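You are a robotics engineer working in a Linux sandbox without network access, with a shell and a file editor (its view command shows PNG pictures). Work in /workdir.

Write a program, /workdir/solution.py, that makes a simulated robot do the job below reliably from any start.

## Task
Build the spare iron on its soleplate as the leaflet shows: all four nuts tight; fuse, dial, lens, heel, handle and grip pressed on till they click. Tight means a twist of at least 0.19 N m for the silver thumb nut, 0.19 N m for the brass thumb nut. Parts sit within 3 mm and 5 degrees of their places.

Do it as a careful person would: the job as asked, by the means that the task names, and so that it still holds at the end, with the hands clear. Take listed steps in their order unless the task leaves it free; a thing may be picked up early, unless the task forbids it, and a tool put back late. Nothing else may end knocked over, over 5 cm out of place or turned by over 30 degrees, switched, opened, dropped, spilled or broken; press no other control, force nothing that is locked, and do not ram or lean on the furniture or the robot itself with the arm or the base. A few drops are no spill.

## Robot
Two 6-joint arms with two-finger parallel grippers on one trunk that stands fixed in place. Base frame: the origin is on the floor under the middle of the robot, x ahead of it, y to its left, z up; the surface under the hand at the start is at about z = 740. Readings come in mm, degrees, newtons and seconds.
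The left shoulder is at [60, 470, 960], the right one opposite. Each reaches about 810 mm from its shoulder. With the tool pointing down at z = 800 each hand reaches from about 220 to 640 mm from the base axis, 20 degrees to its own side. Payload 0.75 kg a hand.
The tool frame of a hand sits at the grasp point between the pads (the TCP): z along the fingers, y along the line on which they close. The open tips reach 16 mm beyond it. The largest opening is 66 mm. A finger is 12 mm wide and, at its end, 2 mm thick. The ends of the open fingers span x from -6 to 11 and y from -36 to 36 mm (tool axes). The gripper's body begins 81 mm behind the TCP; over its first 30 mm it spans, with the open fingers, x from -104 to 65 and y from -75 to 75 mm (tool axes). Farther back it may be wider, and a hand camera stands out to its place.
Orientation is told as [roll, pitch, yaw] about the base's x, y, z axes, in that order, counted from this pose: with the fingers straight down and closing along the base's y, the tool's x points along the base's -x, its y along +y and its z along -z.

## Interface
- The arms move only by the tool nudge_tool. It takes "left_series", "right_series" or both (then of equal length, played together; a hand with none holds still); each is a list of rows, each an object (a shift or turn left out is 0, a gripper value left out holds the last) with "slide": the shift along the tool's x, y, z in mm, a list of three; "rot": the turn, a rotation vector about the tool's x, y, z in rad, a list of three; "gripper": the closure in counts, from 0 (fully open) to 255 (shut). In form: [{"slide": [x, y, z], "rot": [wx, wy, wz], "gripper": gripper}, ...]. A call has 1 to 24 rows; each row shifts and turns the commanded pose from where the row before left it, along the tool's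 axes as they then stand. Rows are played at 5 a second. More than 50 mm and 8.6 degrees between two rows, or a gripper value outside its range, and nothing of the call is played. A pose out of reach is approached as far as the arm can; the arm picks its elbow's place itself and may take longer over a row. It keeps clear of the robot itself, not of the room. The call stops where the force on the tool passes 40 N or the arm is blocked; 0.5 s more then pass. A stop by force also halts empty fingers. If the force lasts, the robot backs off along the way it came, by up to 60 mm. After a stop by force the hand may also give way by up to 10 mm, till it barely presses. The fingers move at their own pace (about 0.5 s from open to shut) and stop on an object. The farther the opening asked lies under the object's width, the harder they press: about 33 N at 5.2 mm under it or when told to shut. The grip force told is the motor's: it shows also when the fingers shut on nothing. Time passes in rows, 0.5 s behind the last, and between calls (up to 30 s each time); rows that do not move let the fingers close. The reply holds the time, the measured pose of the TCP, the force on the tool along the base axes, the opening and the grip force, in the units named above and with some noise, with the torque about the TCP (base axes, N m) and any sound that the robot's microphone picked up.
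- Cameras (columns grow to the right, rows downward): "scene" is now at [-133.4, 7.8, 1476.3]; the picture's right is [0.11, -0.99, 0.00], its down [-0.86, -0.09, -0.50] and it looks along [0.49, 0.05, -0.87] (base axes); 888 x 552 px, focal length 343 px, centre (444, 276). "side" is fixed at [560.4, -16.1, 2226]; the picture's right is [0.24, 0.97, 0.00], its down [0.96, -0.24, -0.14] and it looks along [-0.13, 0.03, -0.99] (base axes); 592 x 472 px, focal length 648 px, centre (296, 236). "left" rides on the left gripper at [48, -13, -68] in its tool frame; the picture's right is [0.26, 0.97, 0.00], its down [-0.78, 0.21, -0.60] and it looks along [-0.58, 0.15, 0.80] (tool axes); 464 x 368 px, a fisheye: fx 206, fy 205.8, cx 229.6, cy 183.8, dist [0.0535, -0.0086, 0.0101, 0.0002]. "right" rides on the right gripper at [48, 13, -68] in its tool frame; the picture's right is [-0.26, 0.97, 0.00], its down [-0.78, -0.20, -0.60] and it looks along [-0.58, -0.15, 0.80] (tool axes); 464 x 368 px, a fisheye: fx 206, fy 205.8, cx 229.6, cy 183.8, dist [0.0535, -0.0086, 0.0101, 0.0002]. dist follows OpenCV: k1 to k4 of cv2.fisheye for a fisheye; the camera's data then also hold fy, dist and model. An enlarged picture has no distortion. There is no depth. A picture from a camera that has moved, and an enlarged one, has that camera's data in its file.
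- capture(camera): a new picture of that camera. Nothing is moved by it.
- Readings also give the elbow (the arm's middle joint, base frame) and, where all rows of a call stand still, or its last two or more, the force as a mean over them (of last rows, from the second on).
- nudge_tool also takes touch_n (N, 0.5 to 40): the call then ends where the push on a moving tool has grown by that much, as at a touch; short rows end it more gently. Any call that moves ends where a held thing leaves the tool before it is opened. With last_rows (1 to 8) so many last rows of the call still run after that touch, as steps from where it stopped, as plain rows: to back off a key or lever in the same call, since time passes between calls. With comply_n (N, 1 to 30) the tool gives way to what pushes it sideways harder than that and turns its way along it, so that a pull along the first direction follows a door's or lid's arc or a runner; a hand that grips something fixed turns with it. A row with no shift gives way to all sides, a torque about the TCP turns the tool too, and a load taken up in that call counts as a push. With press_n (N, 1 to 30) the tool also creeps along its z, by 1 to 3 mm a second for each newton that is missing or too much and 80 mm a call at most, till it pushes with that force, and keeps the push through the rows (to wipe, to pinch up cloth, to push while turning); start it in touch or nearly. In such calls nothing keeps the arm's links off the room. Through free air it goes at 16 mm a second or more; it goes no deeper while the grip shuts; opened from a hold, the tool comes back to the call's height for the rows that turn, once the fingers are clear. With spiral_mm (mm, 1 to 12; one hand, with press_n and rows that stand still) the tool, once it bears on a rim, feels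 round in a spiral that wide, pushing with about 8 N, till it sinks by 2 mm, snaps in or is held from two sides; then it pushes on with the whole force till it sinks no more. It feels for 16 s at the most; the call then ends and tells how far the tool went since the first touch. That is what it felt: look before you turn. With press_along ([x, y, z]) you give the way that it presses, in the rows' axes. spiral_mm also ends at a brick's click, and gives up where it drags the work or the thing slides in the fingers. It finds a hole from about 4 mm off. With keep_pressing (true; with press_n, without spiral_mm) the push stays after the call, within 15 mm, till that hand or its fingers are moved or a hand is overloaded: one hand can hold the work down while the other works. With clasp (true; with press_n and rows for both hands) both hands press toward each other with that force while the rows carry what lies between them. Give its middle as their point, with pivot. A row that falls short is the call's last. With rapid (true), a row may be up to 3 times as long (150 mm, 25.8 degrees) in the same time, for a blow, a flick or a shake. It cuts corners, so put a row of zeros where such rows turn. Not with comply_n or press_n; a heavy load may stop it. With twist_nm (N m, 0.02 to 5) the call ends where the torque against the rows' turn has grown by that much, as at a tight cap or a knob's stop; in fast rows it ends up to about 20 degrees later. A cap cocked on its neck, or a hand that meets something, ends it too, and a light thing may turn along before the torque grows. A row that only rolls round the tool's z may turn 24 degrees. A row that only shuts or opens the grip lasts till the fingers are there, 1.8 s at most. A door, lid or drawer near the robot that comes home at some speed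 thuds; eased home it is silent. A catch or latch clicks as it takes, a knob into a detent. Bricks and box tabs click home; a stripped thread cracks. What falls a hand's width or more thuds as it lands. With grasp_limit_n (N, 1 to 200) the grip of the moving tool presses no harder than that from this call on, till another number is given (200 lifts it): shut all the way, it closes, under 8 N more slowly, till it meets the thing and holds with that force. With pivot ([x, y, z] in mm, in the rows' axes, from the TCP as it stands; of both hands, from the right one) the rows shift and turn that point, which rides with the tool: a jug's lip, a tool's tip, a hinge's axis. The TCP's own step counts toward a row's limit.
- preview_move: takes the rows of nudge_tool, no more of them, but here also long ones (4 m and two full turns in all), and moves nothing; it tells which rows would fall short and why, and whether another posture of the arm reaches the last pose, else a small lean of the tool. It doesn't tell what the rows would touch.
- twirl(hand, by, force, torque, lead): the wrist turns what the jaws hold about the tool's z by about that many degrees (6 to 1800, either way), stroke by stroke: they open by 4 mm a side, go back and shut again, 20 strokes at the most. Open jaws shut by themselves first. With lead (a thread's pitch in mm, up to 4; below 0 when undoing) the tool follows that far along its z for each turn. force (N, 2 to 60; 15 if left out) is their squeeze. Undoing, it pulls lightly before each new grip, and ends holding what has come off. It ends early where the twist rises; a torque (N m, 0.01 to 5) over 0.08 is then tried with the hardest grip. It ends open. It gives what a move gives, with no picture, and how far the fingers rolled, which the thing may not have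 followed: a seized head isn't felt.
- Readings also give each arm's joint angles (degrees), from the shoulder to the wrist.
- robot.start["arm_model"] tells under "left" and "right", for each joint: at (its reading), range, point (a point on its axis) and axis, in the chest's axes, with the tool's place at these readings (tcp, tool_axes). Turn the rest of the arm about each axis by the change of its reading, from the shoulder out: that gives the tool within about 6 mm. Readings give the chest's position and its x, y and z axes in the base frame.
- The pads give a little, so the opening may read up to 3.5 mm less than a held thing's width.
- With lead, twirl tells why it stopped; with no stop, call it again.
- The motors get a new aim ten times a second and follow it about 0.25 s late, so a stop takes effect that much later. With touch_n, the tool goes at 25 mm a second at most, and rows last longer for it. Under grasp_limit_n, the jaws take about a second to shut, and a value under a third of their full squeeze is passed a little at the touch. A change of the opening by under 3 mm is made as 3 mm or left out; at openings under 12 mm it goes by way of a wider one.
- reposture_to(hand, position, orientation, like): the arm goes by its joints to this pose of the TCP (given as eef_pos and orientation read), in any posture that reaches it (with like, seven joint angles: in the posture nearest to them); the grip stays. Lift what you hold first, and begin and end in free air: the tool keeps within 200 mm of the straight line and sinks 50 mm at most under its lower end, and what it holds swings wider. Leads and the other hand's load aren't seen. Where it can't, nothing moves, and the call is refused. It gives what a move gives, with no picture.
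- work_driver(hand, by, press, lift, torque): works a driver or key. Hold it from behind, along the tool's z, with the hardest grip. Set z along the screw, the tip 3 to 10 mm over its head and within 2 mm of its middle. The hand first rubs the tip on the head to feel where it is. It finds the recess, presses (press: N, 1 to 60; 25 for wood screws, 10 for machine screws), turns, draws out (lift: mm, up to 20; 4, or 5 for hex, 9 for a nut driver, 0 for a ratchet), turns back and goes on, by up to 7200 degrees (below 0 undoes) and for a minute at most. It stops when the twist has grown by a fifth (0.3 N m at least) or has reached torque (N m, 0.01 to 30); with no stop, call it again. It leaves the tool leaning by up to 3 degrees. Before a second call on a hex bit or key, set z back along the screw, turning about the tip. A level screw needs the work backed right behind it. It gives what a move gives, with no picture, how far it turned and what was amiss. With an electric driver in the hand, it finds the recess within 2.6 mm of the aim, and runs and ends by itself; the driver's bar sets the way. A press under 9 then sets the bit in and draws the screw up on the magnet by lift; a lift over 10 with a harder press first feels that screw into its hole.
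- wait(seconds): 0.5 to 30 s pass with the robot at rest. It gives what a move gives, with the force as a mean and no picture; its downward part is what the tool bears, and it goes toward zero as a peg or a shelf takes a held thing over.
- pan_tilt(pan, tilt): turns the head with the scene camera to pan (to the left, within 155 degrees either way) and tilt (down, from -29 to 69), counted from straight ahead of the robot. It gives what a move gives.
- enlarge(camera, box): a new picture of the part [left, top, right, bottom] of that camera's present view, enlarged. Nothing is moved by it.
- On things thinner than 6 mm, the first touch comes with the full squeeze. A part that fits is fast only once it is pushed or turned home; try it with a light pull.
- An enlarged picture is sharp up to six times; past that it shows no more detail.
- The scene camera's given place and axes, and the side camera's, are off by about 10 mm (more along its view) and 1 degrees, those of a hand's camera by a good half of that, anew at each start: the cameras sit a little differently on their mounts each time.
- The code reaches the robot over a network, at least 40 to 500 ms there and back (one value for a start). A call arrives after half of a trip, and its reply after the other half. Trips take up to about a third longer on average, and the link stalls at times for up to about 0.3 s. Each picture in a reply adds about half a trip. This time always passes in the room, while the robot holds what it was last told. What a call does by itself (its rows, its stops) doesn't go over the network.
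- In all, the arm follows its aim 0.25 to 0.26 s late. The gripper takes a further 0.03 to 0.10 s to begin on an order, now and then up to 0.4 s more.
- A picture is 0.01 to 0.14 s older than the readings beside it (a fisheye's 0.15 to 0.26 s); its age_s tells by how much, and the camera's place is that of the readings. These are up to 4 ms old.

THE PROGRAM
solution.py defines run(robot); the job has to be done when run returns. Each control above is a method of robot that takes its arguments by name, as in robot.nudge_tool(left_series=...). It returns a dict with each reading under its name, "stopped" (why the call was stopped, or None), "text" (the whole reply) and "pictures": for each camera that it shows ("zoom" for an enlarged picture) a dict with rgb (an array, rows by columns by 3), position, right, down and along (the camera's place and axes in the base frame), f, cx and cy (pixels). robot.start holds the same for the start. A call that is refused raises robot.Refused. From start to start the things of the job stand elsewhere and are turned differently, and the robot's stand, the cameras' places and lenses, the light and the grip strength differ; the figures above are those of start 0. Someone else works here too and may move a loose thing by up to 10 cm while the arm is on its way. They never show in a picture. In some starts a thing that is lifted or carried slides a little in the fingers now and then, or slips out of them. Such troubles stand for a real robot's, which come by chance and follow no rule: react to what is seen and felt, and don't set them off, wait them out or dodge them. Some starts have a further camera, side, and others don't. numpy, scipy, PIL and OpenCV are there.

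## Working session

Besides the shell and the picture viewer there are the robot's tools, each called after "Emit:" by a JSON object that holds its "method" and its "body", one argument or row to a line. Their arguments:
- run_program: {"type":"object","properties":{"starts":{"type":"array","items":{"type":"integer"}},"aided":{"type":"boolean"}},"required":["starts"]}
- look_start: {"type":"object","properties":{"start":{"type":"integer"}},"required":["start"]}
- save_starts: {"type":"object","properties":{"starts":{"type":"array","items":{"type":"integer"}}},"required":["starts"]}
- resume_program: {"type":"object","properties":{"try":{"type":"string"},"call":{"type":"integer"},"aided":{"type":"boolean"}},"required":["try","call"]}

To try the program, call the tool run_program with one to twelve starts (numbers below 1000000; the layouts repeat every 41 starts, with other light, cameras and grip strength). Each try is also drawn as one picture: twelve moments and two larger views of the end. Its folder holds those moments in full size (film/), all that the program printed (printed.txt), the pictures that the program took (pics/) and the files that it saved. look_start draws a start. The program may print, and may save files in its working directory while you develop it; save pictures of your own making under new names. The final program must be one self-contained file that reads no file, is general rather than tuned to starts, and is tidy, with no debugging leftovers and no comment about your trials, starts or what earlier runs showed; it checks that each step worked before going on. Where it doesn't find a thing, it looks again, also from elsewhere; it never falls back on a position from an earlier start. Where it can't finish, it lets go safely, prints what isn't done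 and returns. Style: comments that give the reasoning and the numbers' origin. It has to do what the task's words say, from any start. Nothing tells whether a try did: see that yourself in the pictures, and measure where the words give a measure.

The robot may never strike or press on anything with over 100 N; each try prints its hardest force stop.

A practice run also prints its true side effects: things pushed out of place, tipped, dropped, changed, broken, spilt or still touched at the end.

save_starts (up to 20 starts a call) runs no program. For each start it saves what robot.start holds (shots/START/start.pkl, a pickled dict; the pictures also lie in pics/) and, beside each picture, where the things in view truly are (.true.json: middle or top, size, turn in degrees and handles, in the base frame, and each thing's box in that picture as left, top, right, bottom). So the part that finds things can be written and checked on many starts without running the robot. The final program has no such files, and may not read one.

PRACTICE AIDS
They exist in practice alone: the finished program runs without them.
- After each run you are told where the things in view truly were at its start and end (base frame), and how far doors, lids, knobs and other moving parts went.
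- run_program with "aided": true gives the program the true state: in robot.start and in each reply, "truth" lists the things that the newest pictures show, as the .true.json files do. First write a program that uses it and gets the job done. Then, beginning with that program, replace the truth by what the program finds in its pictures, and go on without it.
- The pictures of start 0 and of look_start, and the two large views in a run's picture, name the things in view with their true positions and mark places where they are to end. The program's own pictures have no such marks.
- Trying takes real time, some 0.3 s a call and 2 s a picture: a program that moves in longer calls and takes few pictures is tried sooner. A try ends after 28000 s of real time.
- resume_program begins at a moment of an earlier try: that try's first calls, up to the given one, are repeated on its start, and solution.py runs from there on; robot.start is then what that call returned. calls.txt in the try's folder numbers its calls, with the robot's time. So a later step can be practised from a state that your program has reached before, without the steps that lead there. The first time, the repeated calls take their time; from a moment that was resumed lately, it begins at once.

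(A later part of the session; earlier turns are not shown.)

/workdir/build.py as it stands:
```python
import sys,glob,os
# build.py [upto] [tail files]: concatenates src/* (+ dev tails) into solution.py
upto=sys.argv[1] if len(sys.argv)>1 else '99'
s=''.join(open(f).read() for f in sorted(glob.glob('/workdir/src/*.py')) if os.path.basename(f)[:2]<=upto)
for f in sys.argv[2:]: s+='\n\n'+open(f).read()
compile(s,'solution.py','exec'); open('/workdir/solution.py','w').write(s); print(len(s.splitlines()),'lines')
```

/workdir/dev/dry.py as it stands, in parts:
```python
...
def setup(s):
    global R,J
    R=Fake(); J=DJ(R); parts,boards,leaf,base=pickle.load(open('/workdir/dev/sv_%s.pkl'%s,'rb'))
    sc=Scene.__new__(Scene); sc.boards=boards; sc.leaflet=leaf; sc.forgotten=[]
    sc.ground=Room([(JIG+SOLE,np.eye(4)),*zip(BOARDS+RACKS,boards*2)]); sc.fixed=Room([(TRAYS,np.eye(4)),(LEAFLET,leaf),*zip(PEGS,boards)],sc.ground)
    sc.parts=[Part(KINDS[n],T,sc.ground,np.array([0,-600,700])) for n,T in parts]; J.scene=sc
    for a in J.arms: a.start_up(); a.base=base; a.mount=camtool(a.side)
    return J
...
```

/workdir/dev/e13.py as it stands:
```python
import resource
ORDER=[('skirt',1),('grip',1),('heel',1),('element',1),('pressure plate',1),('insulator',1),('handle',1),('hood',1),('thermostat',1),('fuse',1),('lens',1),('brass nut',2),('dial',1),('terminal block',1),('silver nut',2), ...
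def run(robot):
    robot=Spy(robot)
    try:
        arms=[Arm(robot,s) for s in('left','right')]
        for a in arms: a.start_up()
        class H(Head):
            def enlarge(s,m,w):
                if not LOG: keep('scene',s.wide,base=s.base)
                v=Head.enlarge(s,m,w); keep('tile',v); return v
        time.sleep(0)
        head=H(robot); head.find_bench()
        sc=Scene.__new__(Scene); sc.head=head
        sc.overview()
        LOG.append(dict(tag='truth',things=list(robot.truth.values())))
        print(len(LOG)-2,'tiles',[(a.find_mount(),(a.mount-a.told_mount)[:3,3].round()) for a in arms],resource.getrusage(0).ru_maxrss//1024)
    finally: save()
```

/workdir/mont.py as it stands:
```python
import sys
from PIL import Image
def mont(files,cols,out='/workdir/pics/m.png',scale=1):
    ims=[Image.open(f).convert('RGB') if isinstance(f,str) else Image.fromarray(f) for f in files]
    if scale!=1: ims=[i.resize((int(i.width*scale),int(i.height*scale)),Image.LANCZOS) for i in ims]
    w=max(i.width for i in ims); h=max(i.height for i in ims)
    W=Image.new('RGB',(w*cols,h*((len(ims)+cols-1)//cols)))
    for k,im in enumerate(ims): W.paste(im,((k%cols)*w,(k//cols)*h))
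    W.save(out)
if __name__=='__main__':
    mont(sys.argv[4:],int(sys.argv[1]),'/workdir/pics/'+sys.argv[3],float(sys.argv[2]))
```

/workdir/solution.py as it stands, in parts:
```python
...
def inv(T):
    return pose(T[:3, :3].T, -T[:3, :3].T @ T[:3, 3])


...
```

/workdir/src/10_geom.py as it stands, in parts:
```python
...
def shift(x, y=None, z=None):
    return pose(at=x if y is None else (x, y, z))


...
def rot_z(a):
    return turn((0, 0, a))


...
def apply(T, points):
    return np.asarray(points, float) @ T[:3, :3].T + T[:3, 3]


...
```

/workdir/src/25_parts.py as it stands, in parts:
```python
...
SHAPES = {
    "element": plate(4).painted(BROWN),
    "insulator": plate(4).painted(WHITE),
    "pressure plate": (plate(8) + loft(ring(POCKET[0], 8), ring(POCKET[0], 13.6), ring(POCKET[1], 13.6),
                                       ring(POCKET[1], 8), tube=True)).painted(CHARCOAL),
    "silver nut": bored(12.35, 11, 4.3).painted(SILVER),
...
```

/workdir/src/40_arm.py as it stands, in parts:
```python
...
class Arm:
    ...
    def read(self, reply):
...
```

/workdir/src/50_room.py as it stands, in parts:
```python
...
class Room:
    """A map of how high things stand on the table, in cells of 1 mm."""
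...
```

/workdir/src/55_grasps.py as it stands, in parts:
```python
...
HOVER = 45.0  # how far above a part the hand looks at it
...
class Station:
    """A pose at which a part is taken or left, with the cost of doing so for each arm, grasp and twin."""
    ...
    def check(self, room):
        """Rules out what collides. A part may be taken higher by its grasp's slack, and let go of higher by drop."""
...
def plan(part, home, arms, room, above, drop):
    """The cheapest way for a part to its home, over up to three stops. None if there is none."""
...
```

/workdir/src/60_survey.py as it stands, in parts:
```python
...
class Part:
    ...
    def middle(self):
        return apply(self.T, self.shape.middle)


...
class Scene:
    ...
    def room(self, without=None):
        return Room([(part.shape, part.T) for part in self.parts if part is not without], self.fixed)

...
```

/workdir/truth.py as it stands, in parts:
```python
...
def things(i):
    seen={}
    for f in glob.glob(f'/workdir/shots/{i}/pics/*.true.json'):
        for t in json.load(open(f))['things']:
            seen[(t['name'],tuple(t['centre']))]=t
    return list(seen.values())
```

View /workdir/pics/sv_0.png

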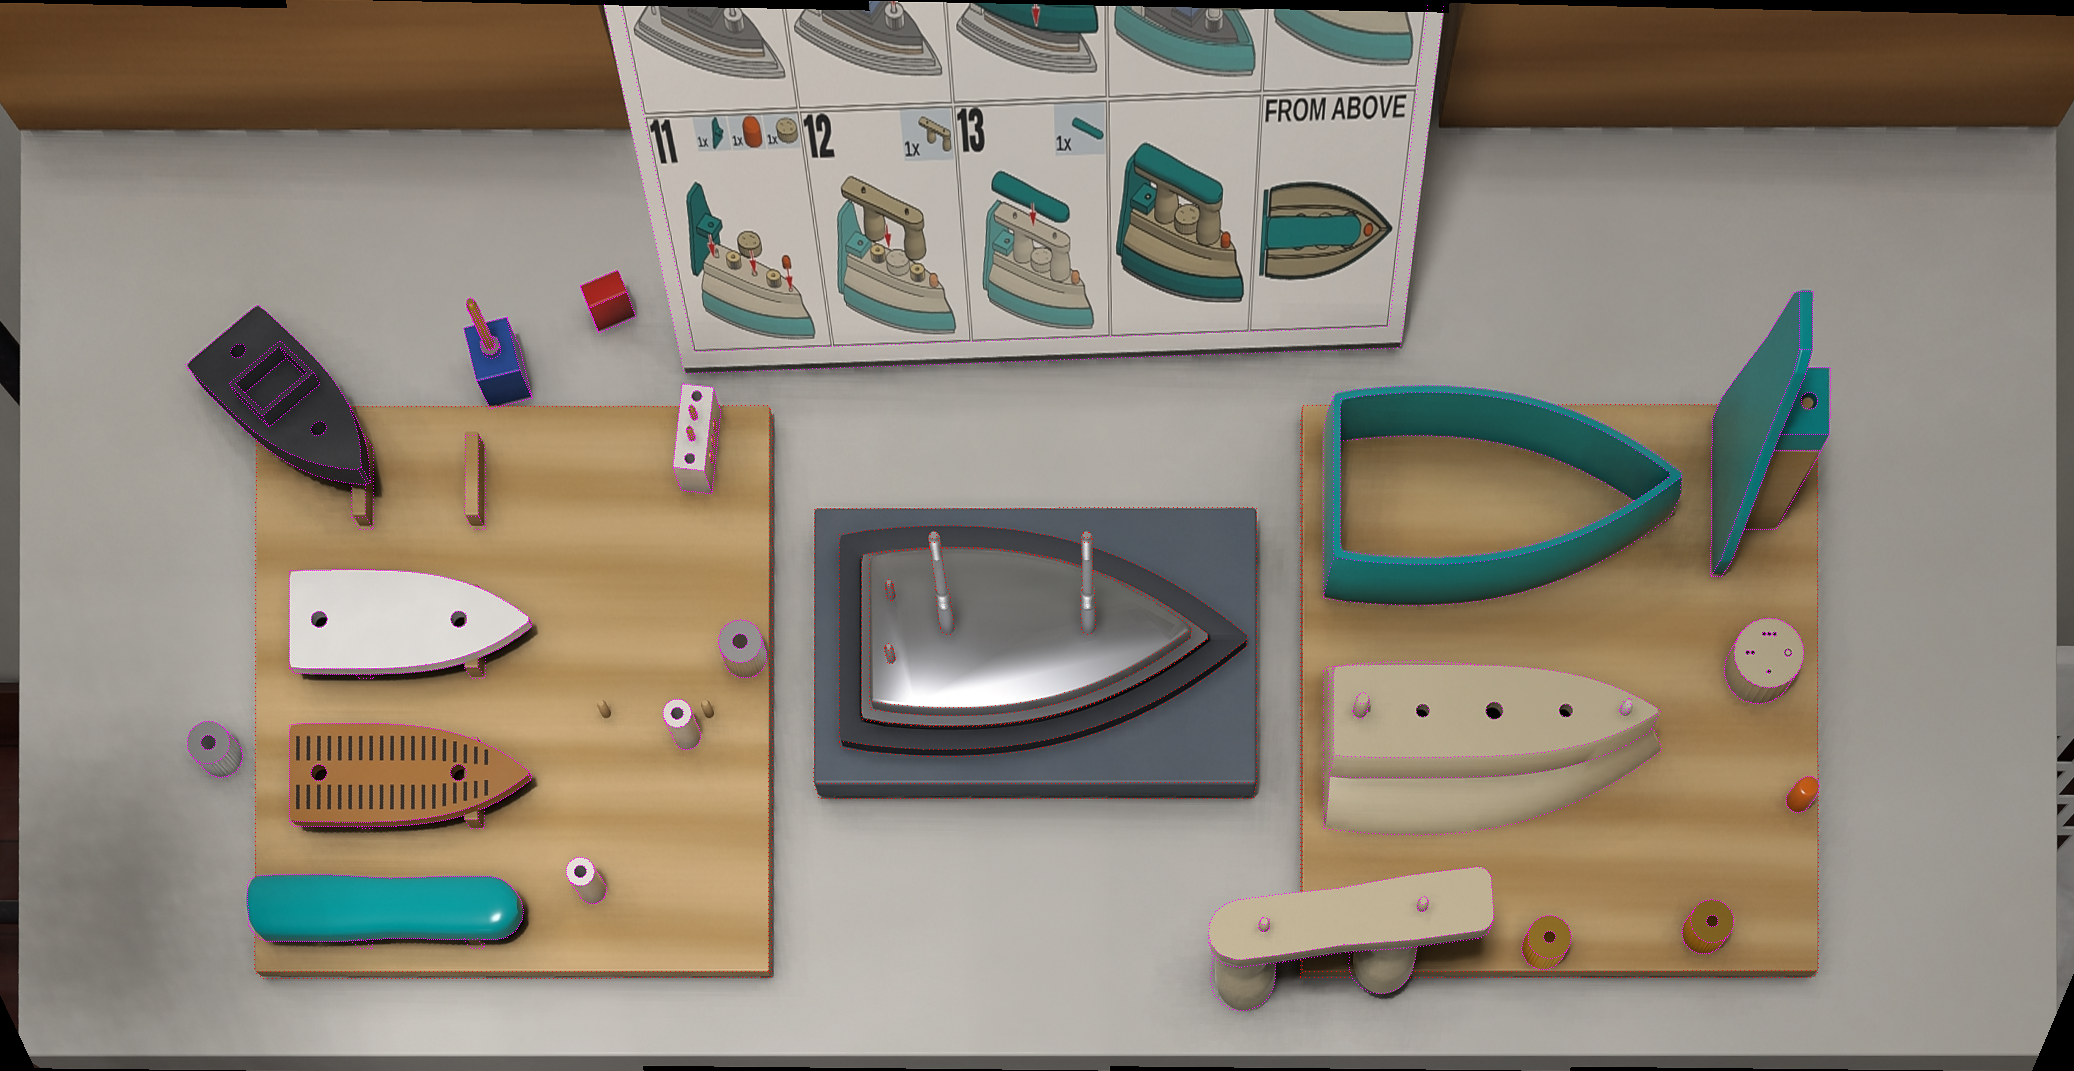

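```bash
cd /workdir; cat truth.py; cat dev/d4.py; export OMP_NUM_THREADS=1; python3 -c "
from truth import things
for t in things(0): print(t)
"
```

```text
import json,glob,collections
import numpy as np
def things(i):
    seen={}
    for f in glob.glob(f'/workdir/shots/{i}/pics/*.true.json'):
        for t in json.load(open(f))['things']:
            seen[(t['name'],tuple(t['centre']))]=t
    return list(seen.values())
exec(open('/workdir/dev/dv.py').read())
from truth import things
import resource
NAMES={'brown heating element':'element','white insulating plate':'insulator','black pressure plate':'pressure plate','white spacer':'spacer','blue thermostat':'thermostat','white terminal block':'terminal block','teal skirt':'skirt','cream hood':'hood','silver thumb nut':'silver nut','red fuse':'fuse','brass thumb nut':'brass nut','heat dial':'dial','orange lamp lens':'lens'}
ORDER=[('skirt',1),('grip',1),('heel',1),('element',1),('pressure plate',1),('insulator',1),('handle',1),('hood',1),('thermostat',1),('fuse',1),('lens',1),('brass nut',2),('dial',1),('terminal block',1),('silver nut',2),('spacer',2)]
class FakeHead:
    def __init__(s,L):
        s.wide=L[0]['v']; s.base=L[0]['base']; s.tiles=[e['v'] for e in L if e['tag'].startswith('tile')]
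        for v in s.tiles: v.T=s.wide.T
    def find_bench(s): pass
def logof(s):
    return [os.path.basename(os.path.dirname(f)) for f in sorted(glob.glob('/workdir/runs/0*_start%s/log.pkl'%s)) if os.path.basename(os.path.dirname(f))>='011' and os.path.getsize(f)>2e6][0]
def offline(s,kinds=None):
    L=loadlog(logof(s)); h=FakeHead(L)
    class S(Scene):
        def overview(s,low,high): s.view=plan_view(h.tiles,low,high); return s.view
    return S(h,[KINDS[n] for n,c in ORDER for _ in range(c)] if kinds is None else kinds)
def compare(s,sc):
    th=things(int(s)%41); out=[]
    # bench->base from the truth by least squares
    P=[(p,apply(inv(sc.head.base),p.middle())) for p in sc.parts]
    pairs=[]
    for t in th:
        c=[(np.linalg.norm(m-t['centre']),i) for i,(p,m) in enumerate(P) if p.name==NAMES[t['name']]]
        if c: pairs.append((t,*P[min(c)[1]]))
    A=np.array([m for t,p,m in pairs]); B=np.array([t['centre'] for t,p,m in pairs]); w=np.ones(len(A),bool)
    for lim in (40,15,6,4):
        a=(A[:,0]+1j*A[:,1]); b=(B[:,0]+1j*B[:,1]); r=((b[w]-b[w].mean())*np.conj(a[w]-a[w].mean())).sum(); r/=abs(r); c=(a-a[w].mean())*r+b[w].mean(); w=abs(c-b)<max(lim,np.median(abs(c-b))*1.5)
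    off=np.degrees(np.angle(r))
    for (t,p,m),cc in zip(pairs,c):
        d=np.array([cc.real,cc.imag,m[2]])-t['centre']; tilt=np.degrees(np.arccos(np.clip(p.T[2,2],-1,1))); dt=tilt-t['tilt']
        if len(p.kind.twins)==48: dt=min(tilt,180-tilt)-min(t['tilt'],180-t['tilt'])
        yaw=np.degrees(np.arctan2(p.T[1,0],p.T[0,0]))-90; per=360 if len(p.kind.twins)==1 else 180
        dy=0 if p.kind.round or t['tilt']>60 else (yaw-t['yaw']+per/2)%per-per/2
        if np.linalg.norm(d)>4.5 or abs(dt)>7 or abs(dy)>6: out.append('%s d%s tilt %.0f/%d dyaw %.0f'%(p.name,d.round(),tilt,t['tilt'],dy))
    return off.round(1),out
if __name__=='__main__':
  for s in sys.argv[1:]:
    t=time.time(); sc=offline(s)
    print('start',s,'%.0fs'%(time.time()-t),resource.getrusage(0).ru_maxrss//1024,'MISSING' if sc.unseen else '',[k.name for k in sc.unseen],'low:',' '.join('%s %.2f/%.2f'%(p.name[:5],p.found.support,p.fill) for p in sc.parts if p.found.support<.57 or p.fill<.5),*compare(s,sc),flush=True)
    img=draw(sc.view,[(p.shape,p.T) for p in sc.parts]+[(LEAFLET,sc.leaflet)]+list(zip(RACKS,sc.boards)),count=700); img=draw(sc.view,[(sc.bench,np.eye(4))],sc.screens(),img=img,color=(255,0,0),count=3000)
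    Image.fromarray(img).save('/workdir/pics/sv_%s.png'%s)
    pickle.dump(([(p.name,p.T) for p in sc.parts],sc.boards,sc.leaflet,sc.head.base),open('/workdir/dev/sv_%s.pkl'%s,'wb'))
{'name': 'brown heating element', 'centre': [402.0, 399.0, 758.0], 'size': [137.0, 56.0, 4.0], 'yaw': -90.0, 'tilt': 0, 'foot_top_z': [756.0, 760.0], 'box': [336, 160, 389, 192]}
{'name': 'white insulating plate', 'centre': [490.0, 399.0, 758.0], 'size': [137.0, 56.0, 4.0], 'yaw': -90.0, 'tilt': 0, 'foot_top_z': [756.0, 760.0], 'box': [327, 196, 354, 224]}
{'name': 'black pressure plate', 'centre': [616.0, 468.0, 758.0], 'size': [137.0, 56.0, 14.0], 'yaw': -137.0, 'tilt': 9, 'foot_top_z': [740.0, 777.0]}
{'name': 'white spacer', 'centre': [342.0, 298.0, 756.0], 'size': [16.0, 16.0, 17.0], 'yaw': -132.0, 'tilt': 0, 'foot_top_z': [748.0, 765.0], 'box': [333, 125, 345, 138]}
{'name': 'white spacer', 'centre': [432.0, 243.0, 756.0], 'size': [16.0, 16.0, 17.0], 'yaw': 146.0, 'tilt': 0, 'foot_top_z': [748.0, 765.0], 'box': [286, 159, 296, 171]}
{'name': 'blue thermostat', 'centre': [650.0, 353.0, 760.0], 'size': [26.0, 32.0, 41.0], 'yaw': 104.0, 'tilt': 0, 'foot_top_z': [740.0, 781.0], 'box': [283, 240, 296, 257]}
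{'name': 'white terminal block', 'centre': [598.0, 235.0, 758.0], 'size': [18.0, 48.0, 20.0], 'yaw': -96.0, 'tilt': 0, 'foot_top_z': [748.0, 768.0], 'box': [246, 215, 263, 234]}
{'name': 'teal skirt', 'centre': [560.0, -228.0, 760.0], 'size': [204.0, 106.0, 25.0], 'yaw': -90.0, 'tilt': 0, 'foot_top_z': [748.0, 773.0], 'box': [82, 175, 99, 188]}
{'name': 'cream hood', 'centre': [424.0, -225.0, 767.0], 'size': [196.0, 99.0, 38.0], 'yaw': -90.0, 'tilt': 0, 'foot_top_z': [748.0, 786.0], 'box': [17, 62, 108, 133]}
{'name': 'silver thumb nut', 'centre': [426.0, 520.0, 745.0], 'size': [25.0, 25.0, 11.0], 'yaw': -102.0, 'tilt': 0, 'foot_top_z': [740.0, 751.0], 'box': [381, 189, 393, 199]}
{'name': 'silver thumb nut', 'centre': [478.0, 209.0, 753.0], 'size': [25.0, 25.0, 11.0], 'yaw': 37.0, 'tilt': 0, 'foot_top_z': [748.0, 759.0], 'box': [259, 172, 272, 185]}
{'name': 'red fuse', 'centre': [687.0, 290.0, 747.0], 'size': [14.0, 24.0, 14.0], 'yaw': 23.0, 'tilt': 0, 'foot_top_z': [740.0, 754.0], 'box': [257, 246, 266, 253]}
{'name': 'brass thumb nut', 'centre': [317.0, -348.0, 753.0], 'size': [25.0, 25.0, 11.0], 'yaw': 31.0, 'tilt': 0, 'foot_top_z': [748.0, 759.0], 'box': [8, 28, 29, 53]}
{'name': 'brass thumb nut', 'centre': [308.0, -255.0, 753.0], 'size': [25.0, 25.0, 11.0], 'yaw': -27.0, 'tilt': 0, 'foot_top_z': [748.0, 759.0], 'box': [39, 28, 53, 47]}
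{'name': 'heat dial', 'centre': [470.0, -380.0, 754.0], 'size': [40.0, 40.0, 12.0], 'yaw': -90.0, 'tilt': 0, 'foot_top_z': [748.0, 760.0], 'box': [4, 97, 23, 122]}
{'name': 'orange lamp lens', 'centre': [394.0, -403.0, 754.0], 'size': [14.0, 14.0, 13.0], 'yaw': -134.0, 'tilt': 0, 'foot_top_z': [748.0, 761.0], 'box': [-1, 70, 10, 82]}
```

```bash
cd /workdir; export OMP_NUM_THREADS=1 OPENBLAS_NUM_THREADS=1; cat > dev/d7.py <<'E'
exec(open('/workdir/dev/dv.py').read())
from truth import things
NAMES={'brown heating element':'element','white insulating plate':'insulator','black pressure plate':'pressure plate','white spacer':'spacer','blue thermostat':'thermostat','white terminal block':'terminal block','teal skirt':'skirt','cream hood':'hood','silver thumb nut':'silver nut','red fuse':'fuse','brass thumb nut':'brass nut','heat dial':'dial','orange lamp lens':'lens'}
for f in sorted(glob.glob('/workdir/dev/sv_*.pkl'),key=lambda f:int(f.split('_')[-1][:-4])):
    s=int(f.split('_')[-1][:-4]); parts,boards,leaf,base=pickle.load(open(f,'rb'))
    P=[(n,apply(inv(base)@T,SHAPES[n].middle),apply(T,SHAPES[n].middle)) for n,T in parts]; A=[];B=[]
    for t in things(s):
        d,m=min((np.linalg.norm(m-t['centre']),tuple(b)) for n,m,b in P if n==NAMES[t['name']]); A.append(m[0]+1j*m[1]); B.append(t['centre'][0]+1j*t['centre'][1])
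    a,b=np.array(A),np.array(B); w=np.ones(len(a),bool)
    for lim in (40,15,6,4):
        r=((b[w]-b[w].mean())*np.conj(a[w]-a[w].mean())).sum(); r/=abs(r); c=(a-a[w].mean())*r+b[w].mean(); w=abs(c-b)<max(lim,np.median(abs(c-b))*1.5)
    o=b[w].mean()-a[w].mean()*r; true=inv(shift(o.real,o.imag,740)@rot_z(np.angle(r)))
    print(s,inv(base)[:2,3].round(),inv(true)[:2,3].round(),np.degrees(np.angle(r)).round(1))
    pickle.dump((parts,boards,leaf,true),open(f,'wb'))
E
python3 dev/d7.py; python3 - <<'E'
from truth import things
import numpy as np
# reach of every part: horizontal distance from nearest shoulder
rows=[]
for s in range(40):
    for t in things(s):
        c=t['centre']; d=min(np.hypot(c[0]-60,c[1]-y) for y in(470,-470))
        rows.append((round(d),s,t['name'],c,t['tilt'],t['yaw']))
rows.sort(reverse=True)
for r in rows[:45]: print(r)
E
```

```text
0 [500.  34.] [480.  39.] -90.0
1 [484. 100.] [480.  89.] -90.0
2 [531. -17.] [530. -11.] -90.0
3 [471.  39.] [480.  39.] -90.0
4 [529. 128.] [529. 140.] -89.8
5 [485.  49.] [480.  39.] -90.0
6 [492.  81.] [480.  89.] -90.0
7 [465. 131.] [479. 142.] -90.4
8 [504. -46.] [480. -61.] -90.0
9 [551.   3.] [530. -11.] -90.0
10 [537. -14.] [530. -11.] -90.0
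11 [ 527. -107.] [ 530. -111.] -90.0
12 [473.  27.] [480.  39.] -90.0
13 [476.  75.] [480.  39.] -90.0
14 [529.  11.] [530. -11.] -90.0
15 [541.  88.] [530.  89.] -90.0
20 [524.  26.] [530.  39.] -90.0
24 [537. -16.] [530. -11.] -90.0
30 [487. 109.] [479.  93.] -89.1
33 [530.  -5.] [530. -11.] -90.0
37 [535. -21.] [530. -11.] -90.0
39 [533. -18.] [530. -11.] -90.0
(729, 14, 'blue thermostat', [759.0, 264.0, 760.0], 0, 52.0)
(711, 11, 'blue thermostat', [703.0, 166.0, 760.0], 0, -107.0)
(705, 37, 'red fuse', [744.0, 298.0, 747.0], 0, 127.0)
(702, 4, 'teal skirt', [683.0, -146.0, 760.0], 0, -5.0)
(692, 28, 'red fuse', [740.0, 344.0, 747.0], 0, 70.0)
(692, 15, 'red fuse', [747.0, 383.0, 747.0], 0, -120.0)
(687, 23, 'blue thermostat', [736.0, 350.0, 760.0], 0, 136.0)
(685, 21, 'black pressure plate', [723.0, 296.0, 747.0], 0, -102.0)
(677, 39, 'red fuse', [708.0, 273.0, 747.0], 0, 58.0)
(675, 33, 'blue thermostat', [706.0, 276.0, 760.0], 0, 170.0)
(672, 25, 'black pressure plate', [718.0, 335.0, 752.0], 4, -150.0)
(671, 37, 'white terminal block', [635.0, 125.0, 749.0], 90, 94.0)
(671, 26, 'blue thermostat', [705.0, 285.0, 760.0], 0, 13.0)
(671, 2, 'black pressure plate', [725.0, 379.0, 747.0], 0, 80.0)
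(670, 28, 'blue thermostat', [706.0, 294.0, 760.0], 0, 0.0)
(669, 24, 'white terminal block', [657.0, 169.0, 758.0], 0, 23.0)
(667, 35, 'teal skirt', [660.0, -178.0, 760.0], 0, -90.0)
(666, 9, 'blue thermostat', [689.0, 252.0, 765.0], 17, 67.0)
(662, 11, 'black pressure plate', [697.0, 288.0, 757.0], 8, 7.0)
(660, 39, 'white terminal block', [648.0, 170.0, 758.0], 0, -112.0)
(660, 26, 'white terminal block', [648.0, 171.0, 758.0], 0, 97.0)
(659, 10, 'blue thermostat', [674.0, 232.0, 768.0], 0, -3.0)
(655, 11, 'white terminal block', [575.0, 65.0, 758.0], 0, 131.0)
(655, 9, 'red fuse', [695.0, 311.0, 747.0], 90, -159.0)
(654, 22, 'red fuse', [705.0, 360.0, 747.0], 0, 105.0)
(653, 25, 'white terminal block', [648.0, 186.0, 758.0], 0, -2.0)
(652, 19, 'white terminal block', [604.0, 111.0, 758.0], 0, -42.0)
(652, 0, 'red fuse', [687.0, 290.0, 747.0], 0, 23.0)
(651, 15, 'blue thermostat', [698.0, 340.0, 760.0], 0, -73.0)
(651, 2, 'white terminal block', [647.0, 188.0, 758.0], 0, -94.0)
(649, 23, 'red fuse', [708.0, 441.0, 747.0], 0, 122.0)
(644, 20, 'black pressure plate', [700.0, 402.0, 751.0], 8, -72.0)
(639, 22, 'blue thermostat', [655.0, 238.0, 768.0], 0, 125.0)
(637, 18, 'white terminal block', [639.0, 204.0, 758.0], 0, 125.0)
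(635, 4, 'black pressure plate', [695.0, 495.0, 751.0], 5, -45.0)
(633, 33, 'red fuse', [691.0, 418.0, 747.0], 90, -177.0)
(632, 33, 'white terminal block', [622.0, 180.0, 758.0], 0, -90.0)
(632, 14, 'white terminal block', [622.0, 180.0, 758.0], 0, -90.0)
(631, 29, 'red fuse', [665.0, 289.0, 747.0], 0, -178.0)
(631, 5, 'red fuse', [665.0, 292.0, 747.0], 0, -74.0)
(629, 25, 'red fuse', [687.0, 425.0, 751.0], 24, -116.0)
(628, 38, 'blue thermostat', [652.0, 261.0, 760.0], 0, -36.0)
(627, 34, 'blue thermostat', [687.0, 452.0, 760.0], 0, 78.0)
(627, 23, 'white terminal block', [641.0, 234.0, 758.0], 0, 1.0)
(625, 27, 'teal skirt', [600.0, -155.0, 760.0], 0, 1.0)
```

```bash
cd /workdir; export OMP_NUM_THREADS=1 OPENBLAS_NUM_THREADS=1; cat > dev/why.py <<'E'
# plans only: for each layout and step, say whether there's a route, and why not
src=open('/workdir/dev/dry.py').read().split("if __name__")[0]; exec(src)
for s in sys.argv[1:]:
    J=setup(s); res=[]
    for st in J.steps:
        parts=[p for p in J.scene.parts if p.kind is st.kind and not p.fitted]
        rs=[(plan(p,st.home,J.arms,J.scene.room(p),st.over+14,st.drop),p) for p in parts]
        r,p=min(rs,key=lambda x:x[0].cost if x[0] else 1e9); room=J.scene.room(p)
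        if r is None:
            a=Station(p.kind,p.T,J.arms,HOVER); n0=np.isfinite(a.costs).any(2).sum(); a.check(room); n1=np.isfinite(a.costs).any(2).sum()
            b=Station(p.kind,st.home,J.arms,st.over+14,st.drop); m0=np.isfinite(b.costs).any(2).sum(); b.check(room); m1=np.isfinite(b.costs).any(2).sum()
            d=min(np.hypot(*(p.middle()-apply(x.base,x.shoulder[:3,3]))[:2]) for x in J.arms)
            res.append('%s at %s d%.0f up %s start %d/%d goal %d/%d'%(p.name,p.middle().round(),d,p.T[2,:3].round(1),n1,n0,m1,m0))
        elif r.cost>float(os.environ.get('C',99)): res.append('%s c%.1f'%(p.name,r.cost))
        p.T=st.home; p.fitted=True; J.scene.ground=Room([(p.shape,p.T)],J.scene.ground)
    print(s,'; '.join(res),flush=True)
E
(python3 dev/why.py 0 1 2 3 4 5 6 7 8 9 10 > /tmp/dry1.txt 2>&1 &) ; python3 dev/why.py 11 12 13 14 15 20 24 30 33 37 39 > /tmp/dry2.txt 2>&1; sleep 3; cat /tmp/dry1.txt /tmp/dry2.txt
```

```text
0 fuse at [-250.  206.    7.] d651 up [-0.  0.  1.] start 0/14 goal 38/52
1 
2 pressure plate at [-389.  195.    7.] d671 up [ 0. -0.  1.] start 0/0 goal 28/28
3 
4 heel at [410.  88.  57.] d594 up [0. 0. 1.] start 32/32 goal 42/54
5 pressure plate at [-374.  131.   19.] d553 up [ 0.1 -0.3  0.9] start 0/0 goal 67/67; lens at [ 454. -101.    7.] d323 up [0. 0. 1.] start 0/26 goal 44/44
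6 
7 insulator at [-368.   -4.   16.] d420 up [0. 0. 1.] start 0/104 goal 71/77
8 pressure plate at [-361.  181.    7.] d624 up [ 0. -0.  1.] start 0/0 goal 70/74
9 fuse at [-321.  164.    7.] d654 up [ 1.  -0.  -0.1] start 0/0 goal 32/42
10 
11 terminal block at [-175.   45.   18.] d656 up [ 0. -0.  1.] start 12/12 goal 0/30; thermostat at [-277.  173.   21.] d712 up [0. 0. 1.] start 0/0 goal 48/48
12 
13 
14 thermostat at [-275.  228.   21.] d728 up [ 0. -0.  1.] start 0/0 goal 34/34
15 fuse at [-293.  217.    7.] d692 up [ 0. -0.  1.] start 0/4 goal 38/52
20 pressure plate at [-363.  170.   11.] d643 up [-0.  -0.1  1. ] start 0/0 goal 40/40
24 terminal block at [-180.  127.   18.] d669 up [-0.  0.  1.] start 0/4 goal 18/42; lens at [487.  70.   7.] d541 up [-1.  -0.  -0.1] start 0/6 goal 24/32
30 terminal block at [-140.  123.    9.] d588 up [-1.  0. -0.] start 0/0 goal 22/52
33 fuse at [-428.  161.    7.] d633 up [-1. -0.  0.] start 0/0 goal 32/42; lens at [479. -65.   7.] d405 up [-0. -0. -1.] start 0/0 goal 24/32
37 terminal block at [-136.  104.    9.] d669 up [-1.   0.  -0.1] start 0/0 goal 20/42; fuse at [-308.  214.    7.] d705 up [ 0. -0.  1.] start 0/0 goal 32/42
39 lens at [ 471. -113.    7.] d358 up [-0. -0. -1.] start 0/0 goal 24/32
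```

```bash
cd /workdir; export OMP_NUM_THREADS=1 OPENBLAS_NUM_THREADS=1; sed -i 's/sc.overview()/sc.overview(*Scene.WHOLE)/; s/print(len(LOG)-2.*/print([(a.find_mount(),int(np.linalg.norm((a.mount-a.told_mount)[:3,3]))) for a in arms])/' dev/e13.py; python3 build.py 99 dev/common.py dev/note.py dev/e13.py; python3 - <<'E'
from truth import things
import numpy as np
for s in range(40):
    t=[t for t in things(s) if 'element' in t['name']][0]; print(s,(np.array(t['centre'][:2])+(78,-360)).astype(int),end='; ')
E
```

```text
2388 lines
0 [480  39]; 1 [480  89]; 2 [530 -11]; 3 [472  40]; 4 [507 144]; 5 [480  39]; 6 [480  89]; 7 [467 145]; 8 [480 -61]; 9 [530 -11]; 10 [530 -12]; 11 [ 530 -111]; 12 [480  38]; 13 [480  39]; 14 [530 -11]; 15 [530  89]; 16 [480  38]; 17 [480  89]; 18 [530  39]; 19 [480 -61]; 20 [530  39]; 21 [512 -10]; 22 [530 -11]; 23 [530  39]; 24 [530 -11]; 25 [530 -12]; 26 [530 -11]; 27 [480 139]; 28 [530 -11]; 29 [480 -11]; 30 [473  91]; 31 [480  39]; 32 [461 143]; 33 [530 -11]; 34 [480  39]; 35 [580  89]; 36 [480 -11]; 37 [530 -12]; 38 [471 -69]; 39 [530 -11]; 
```

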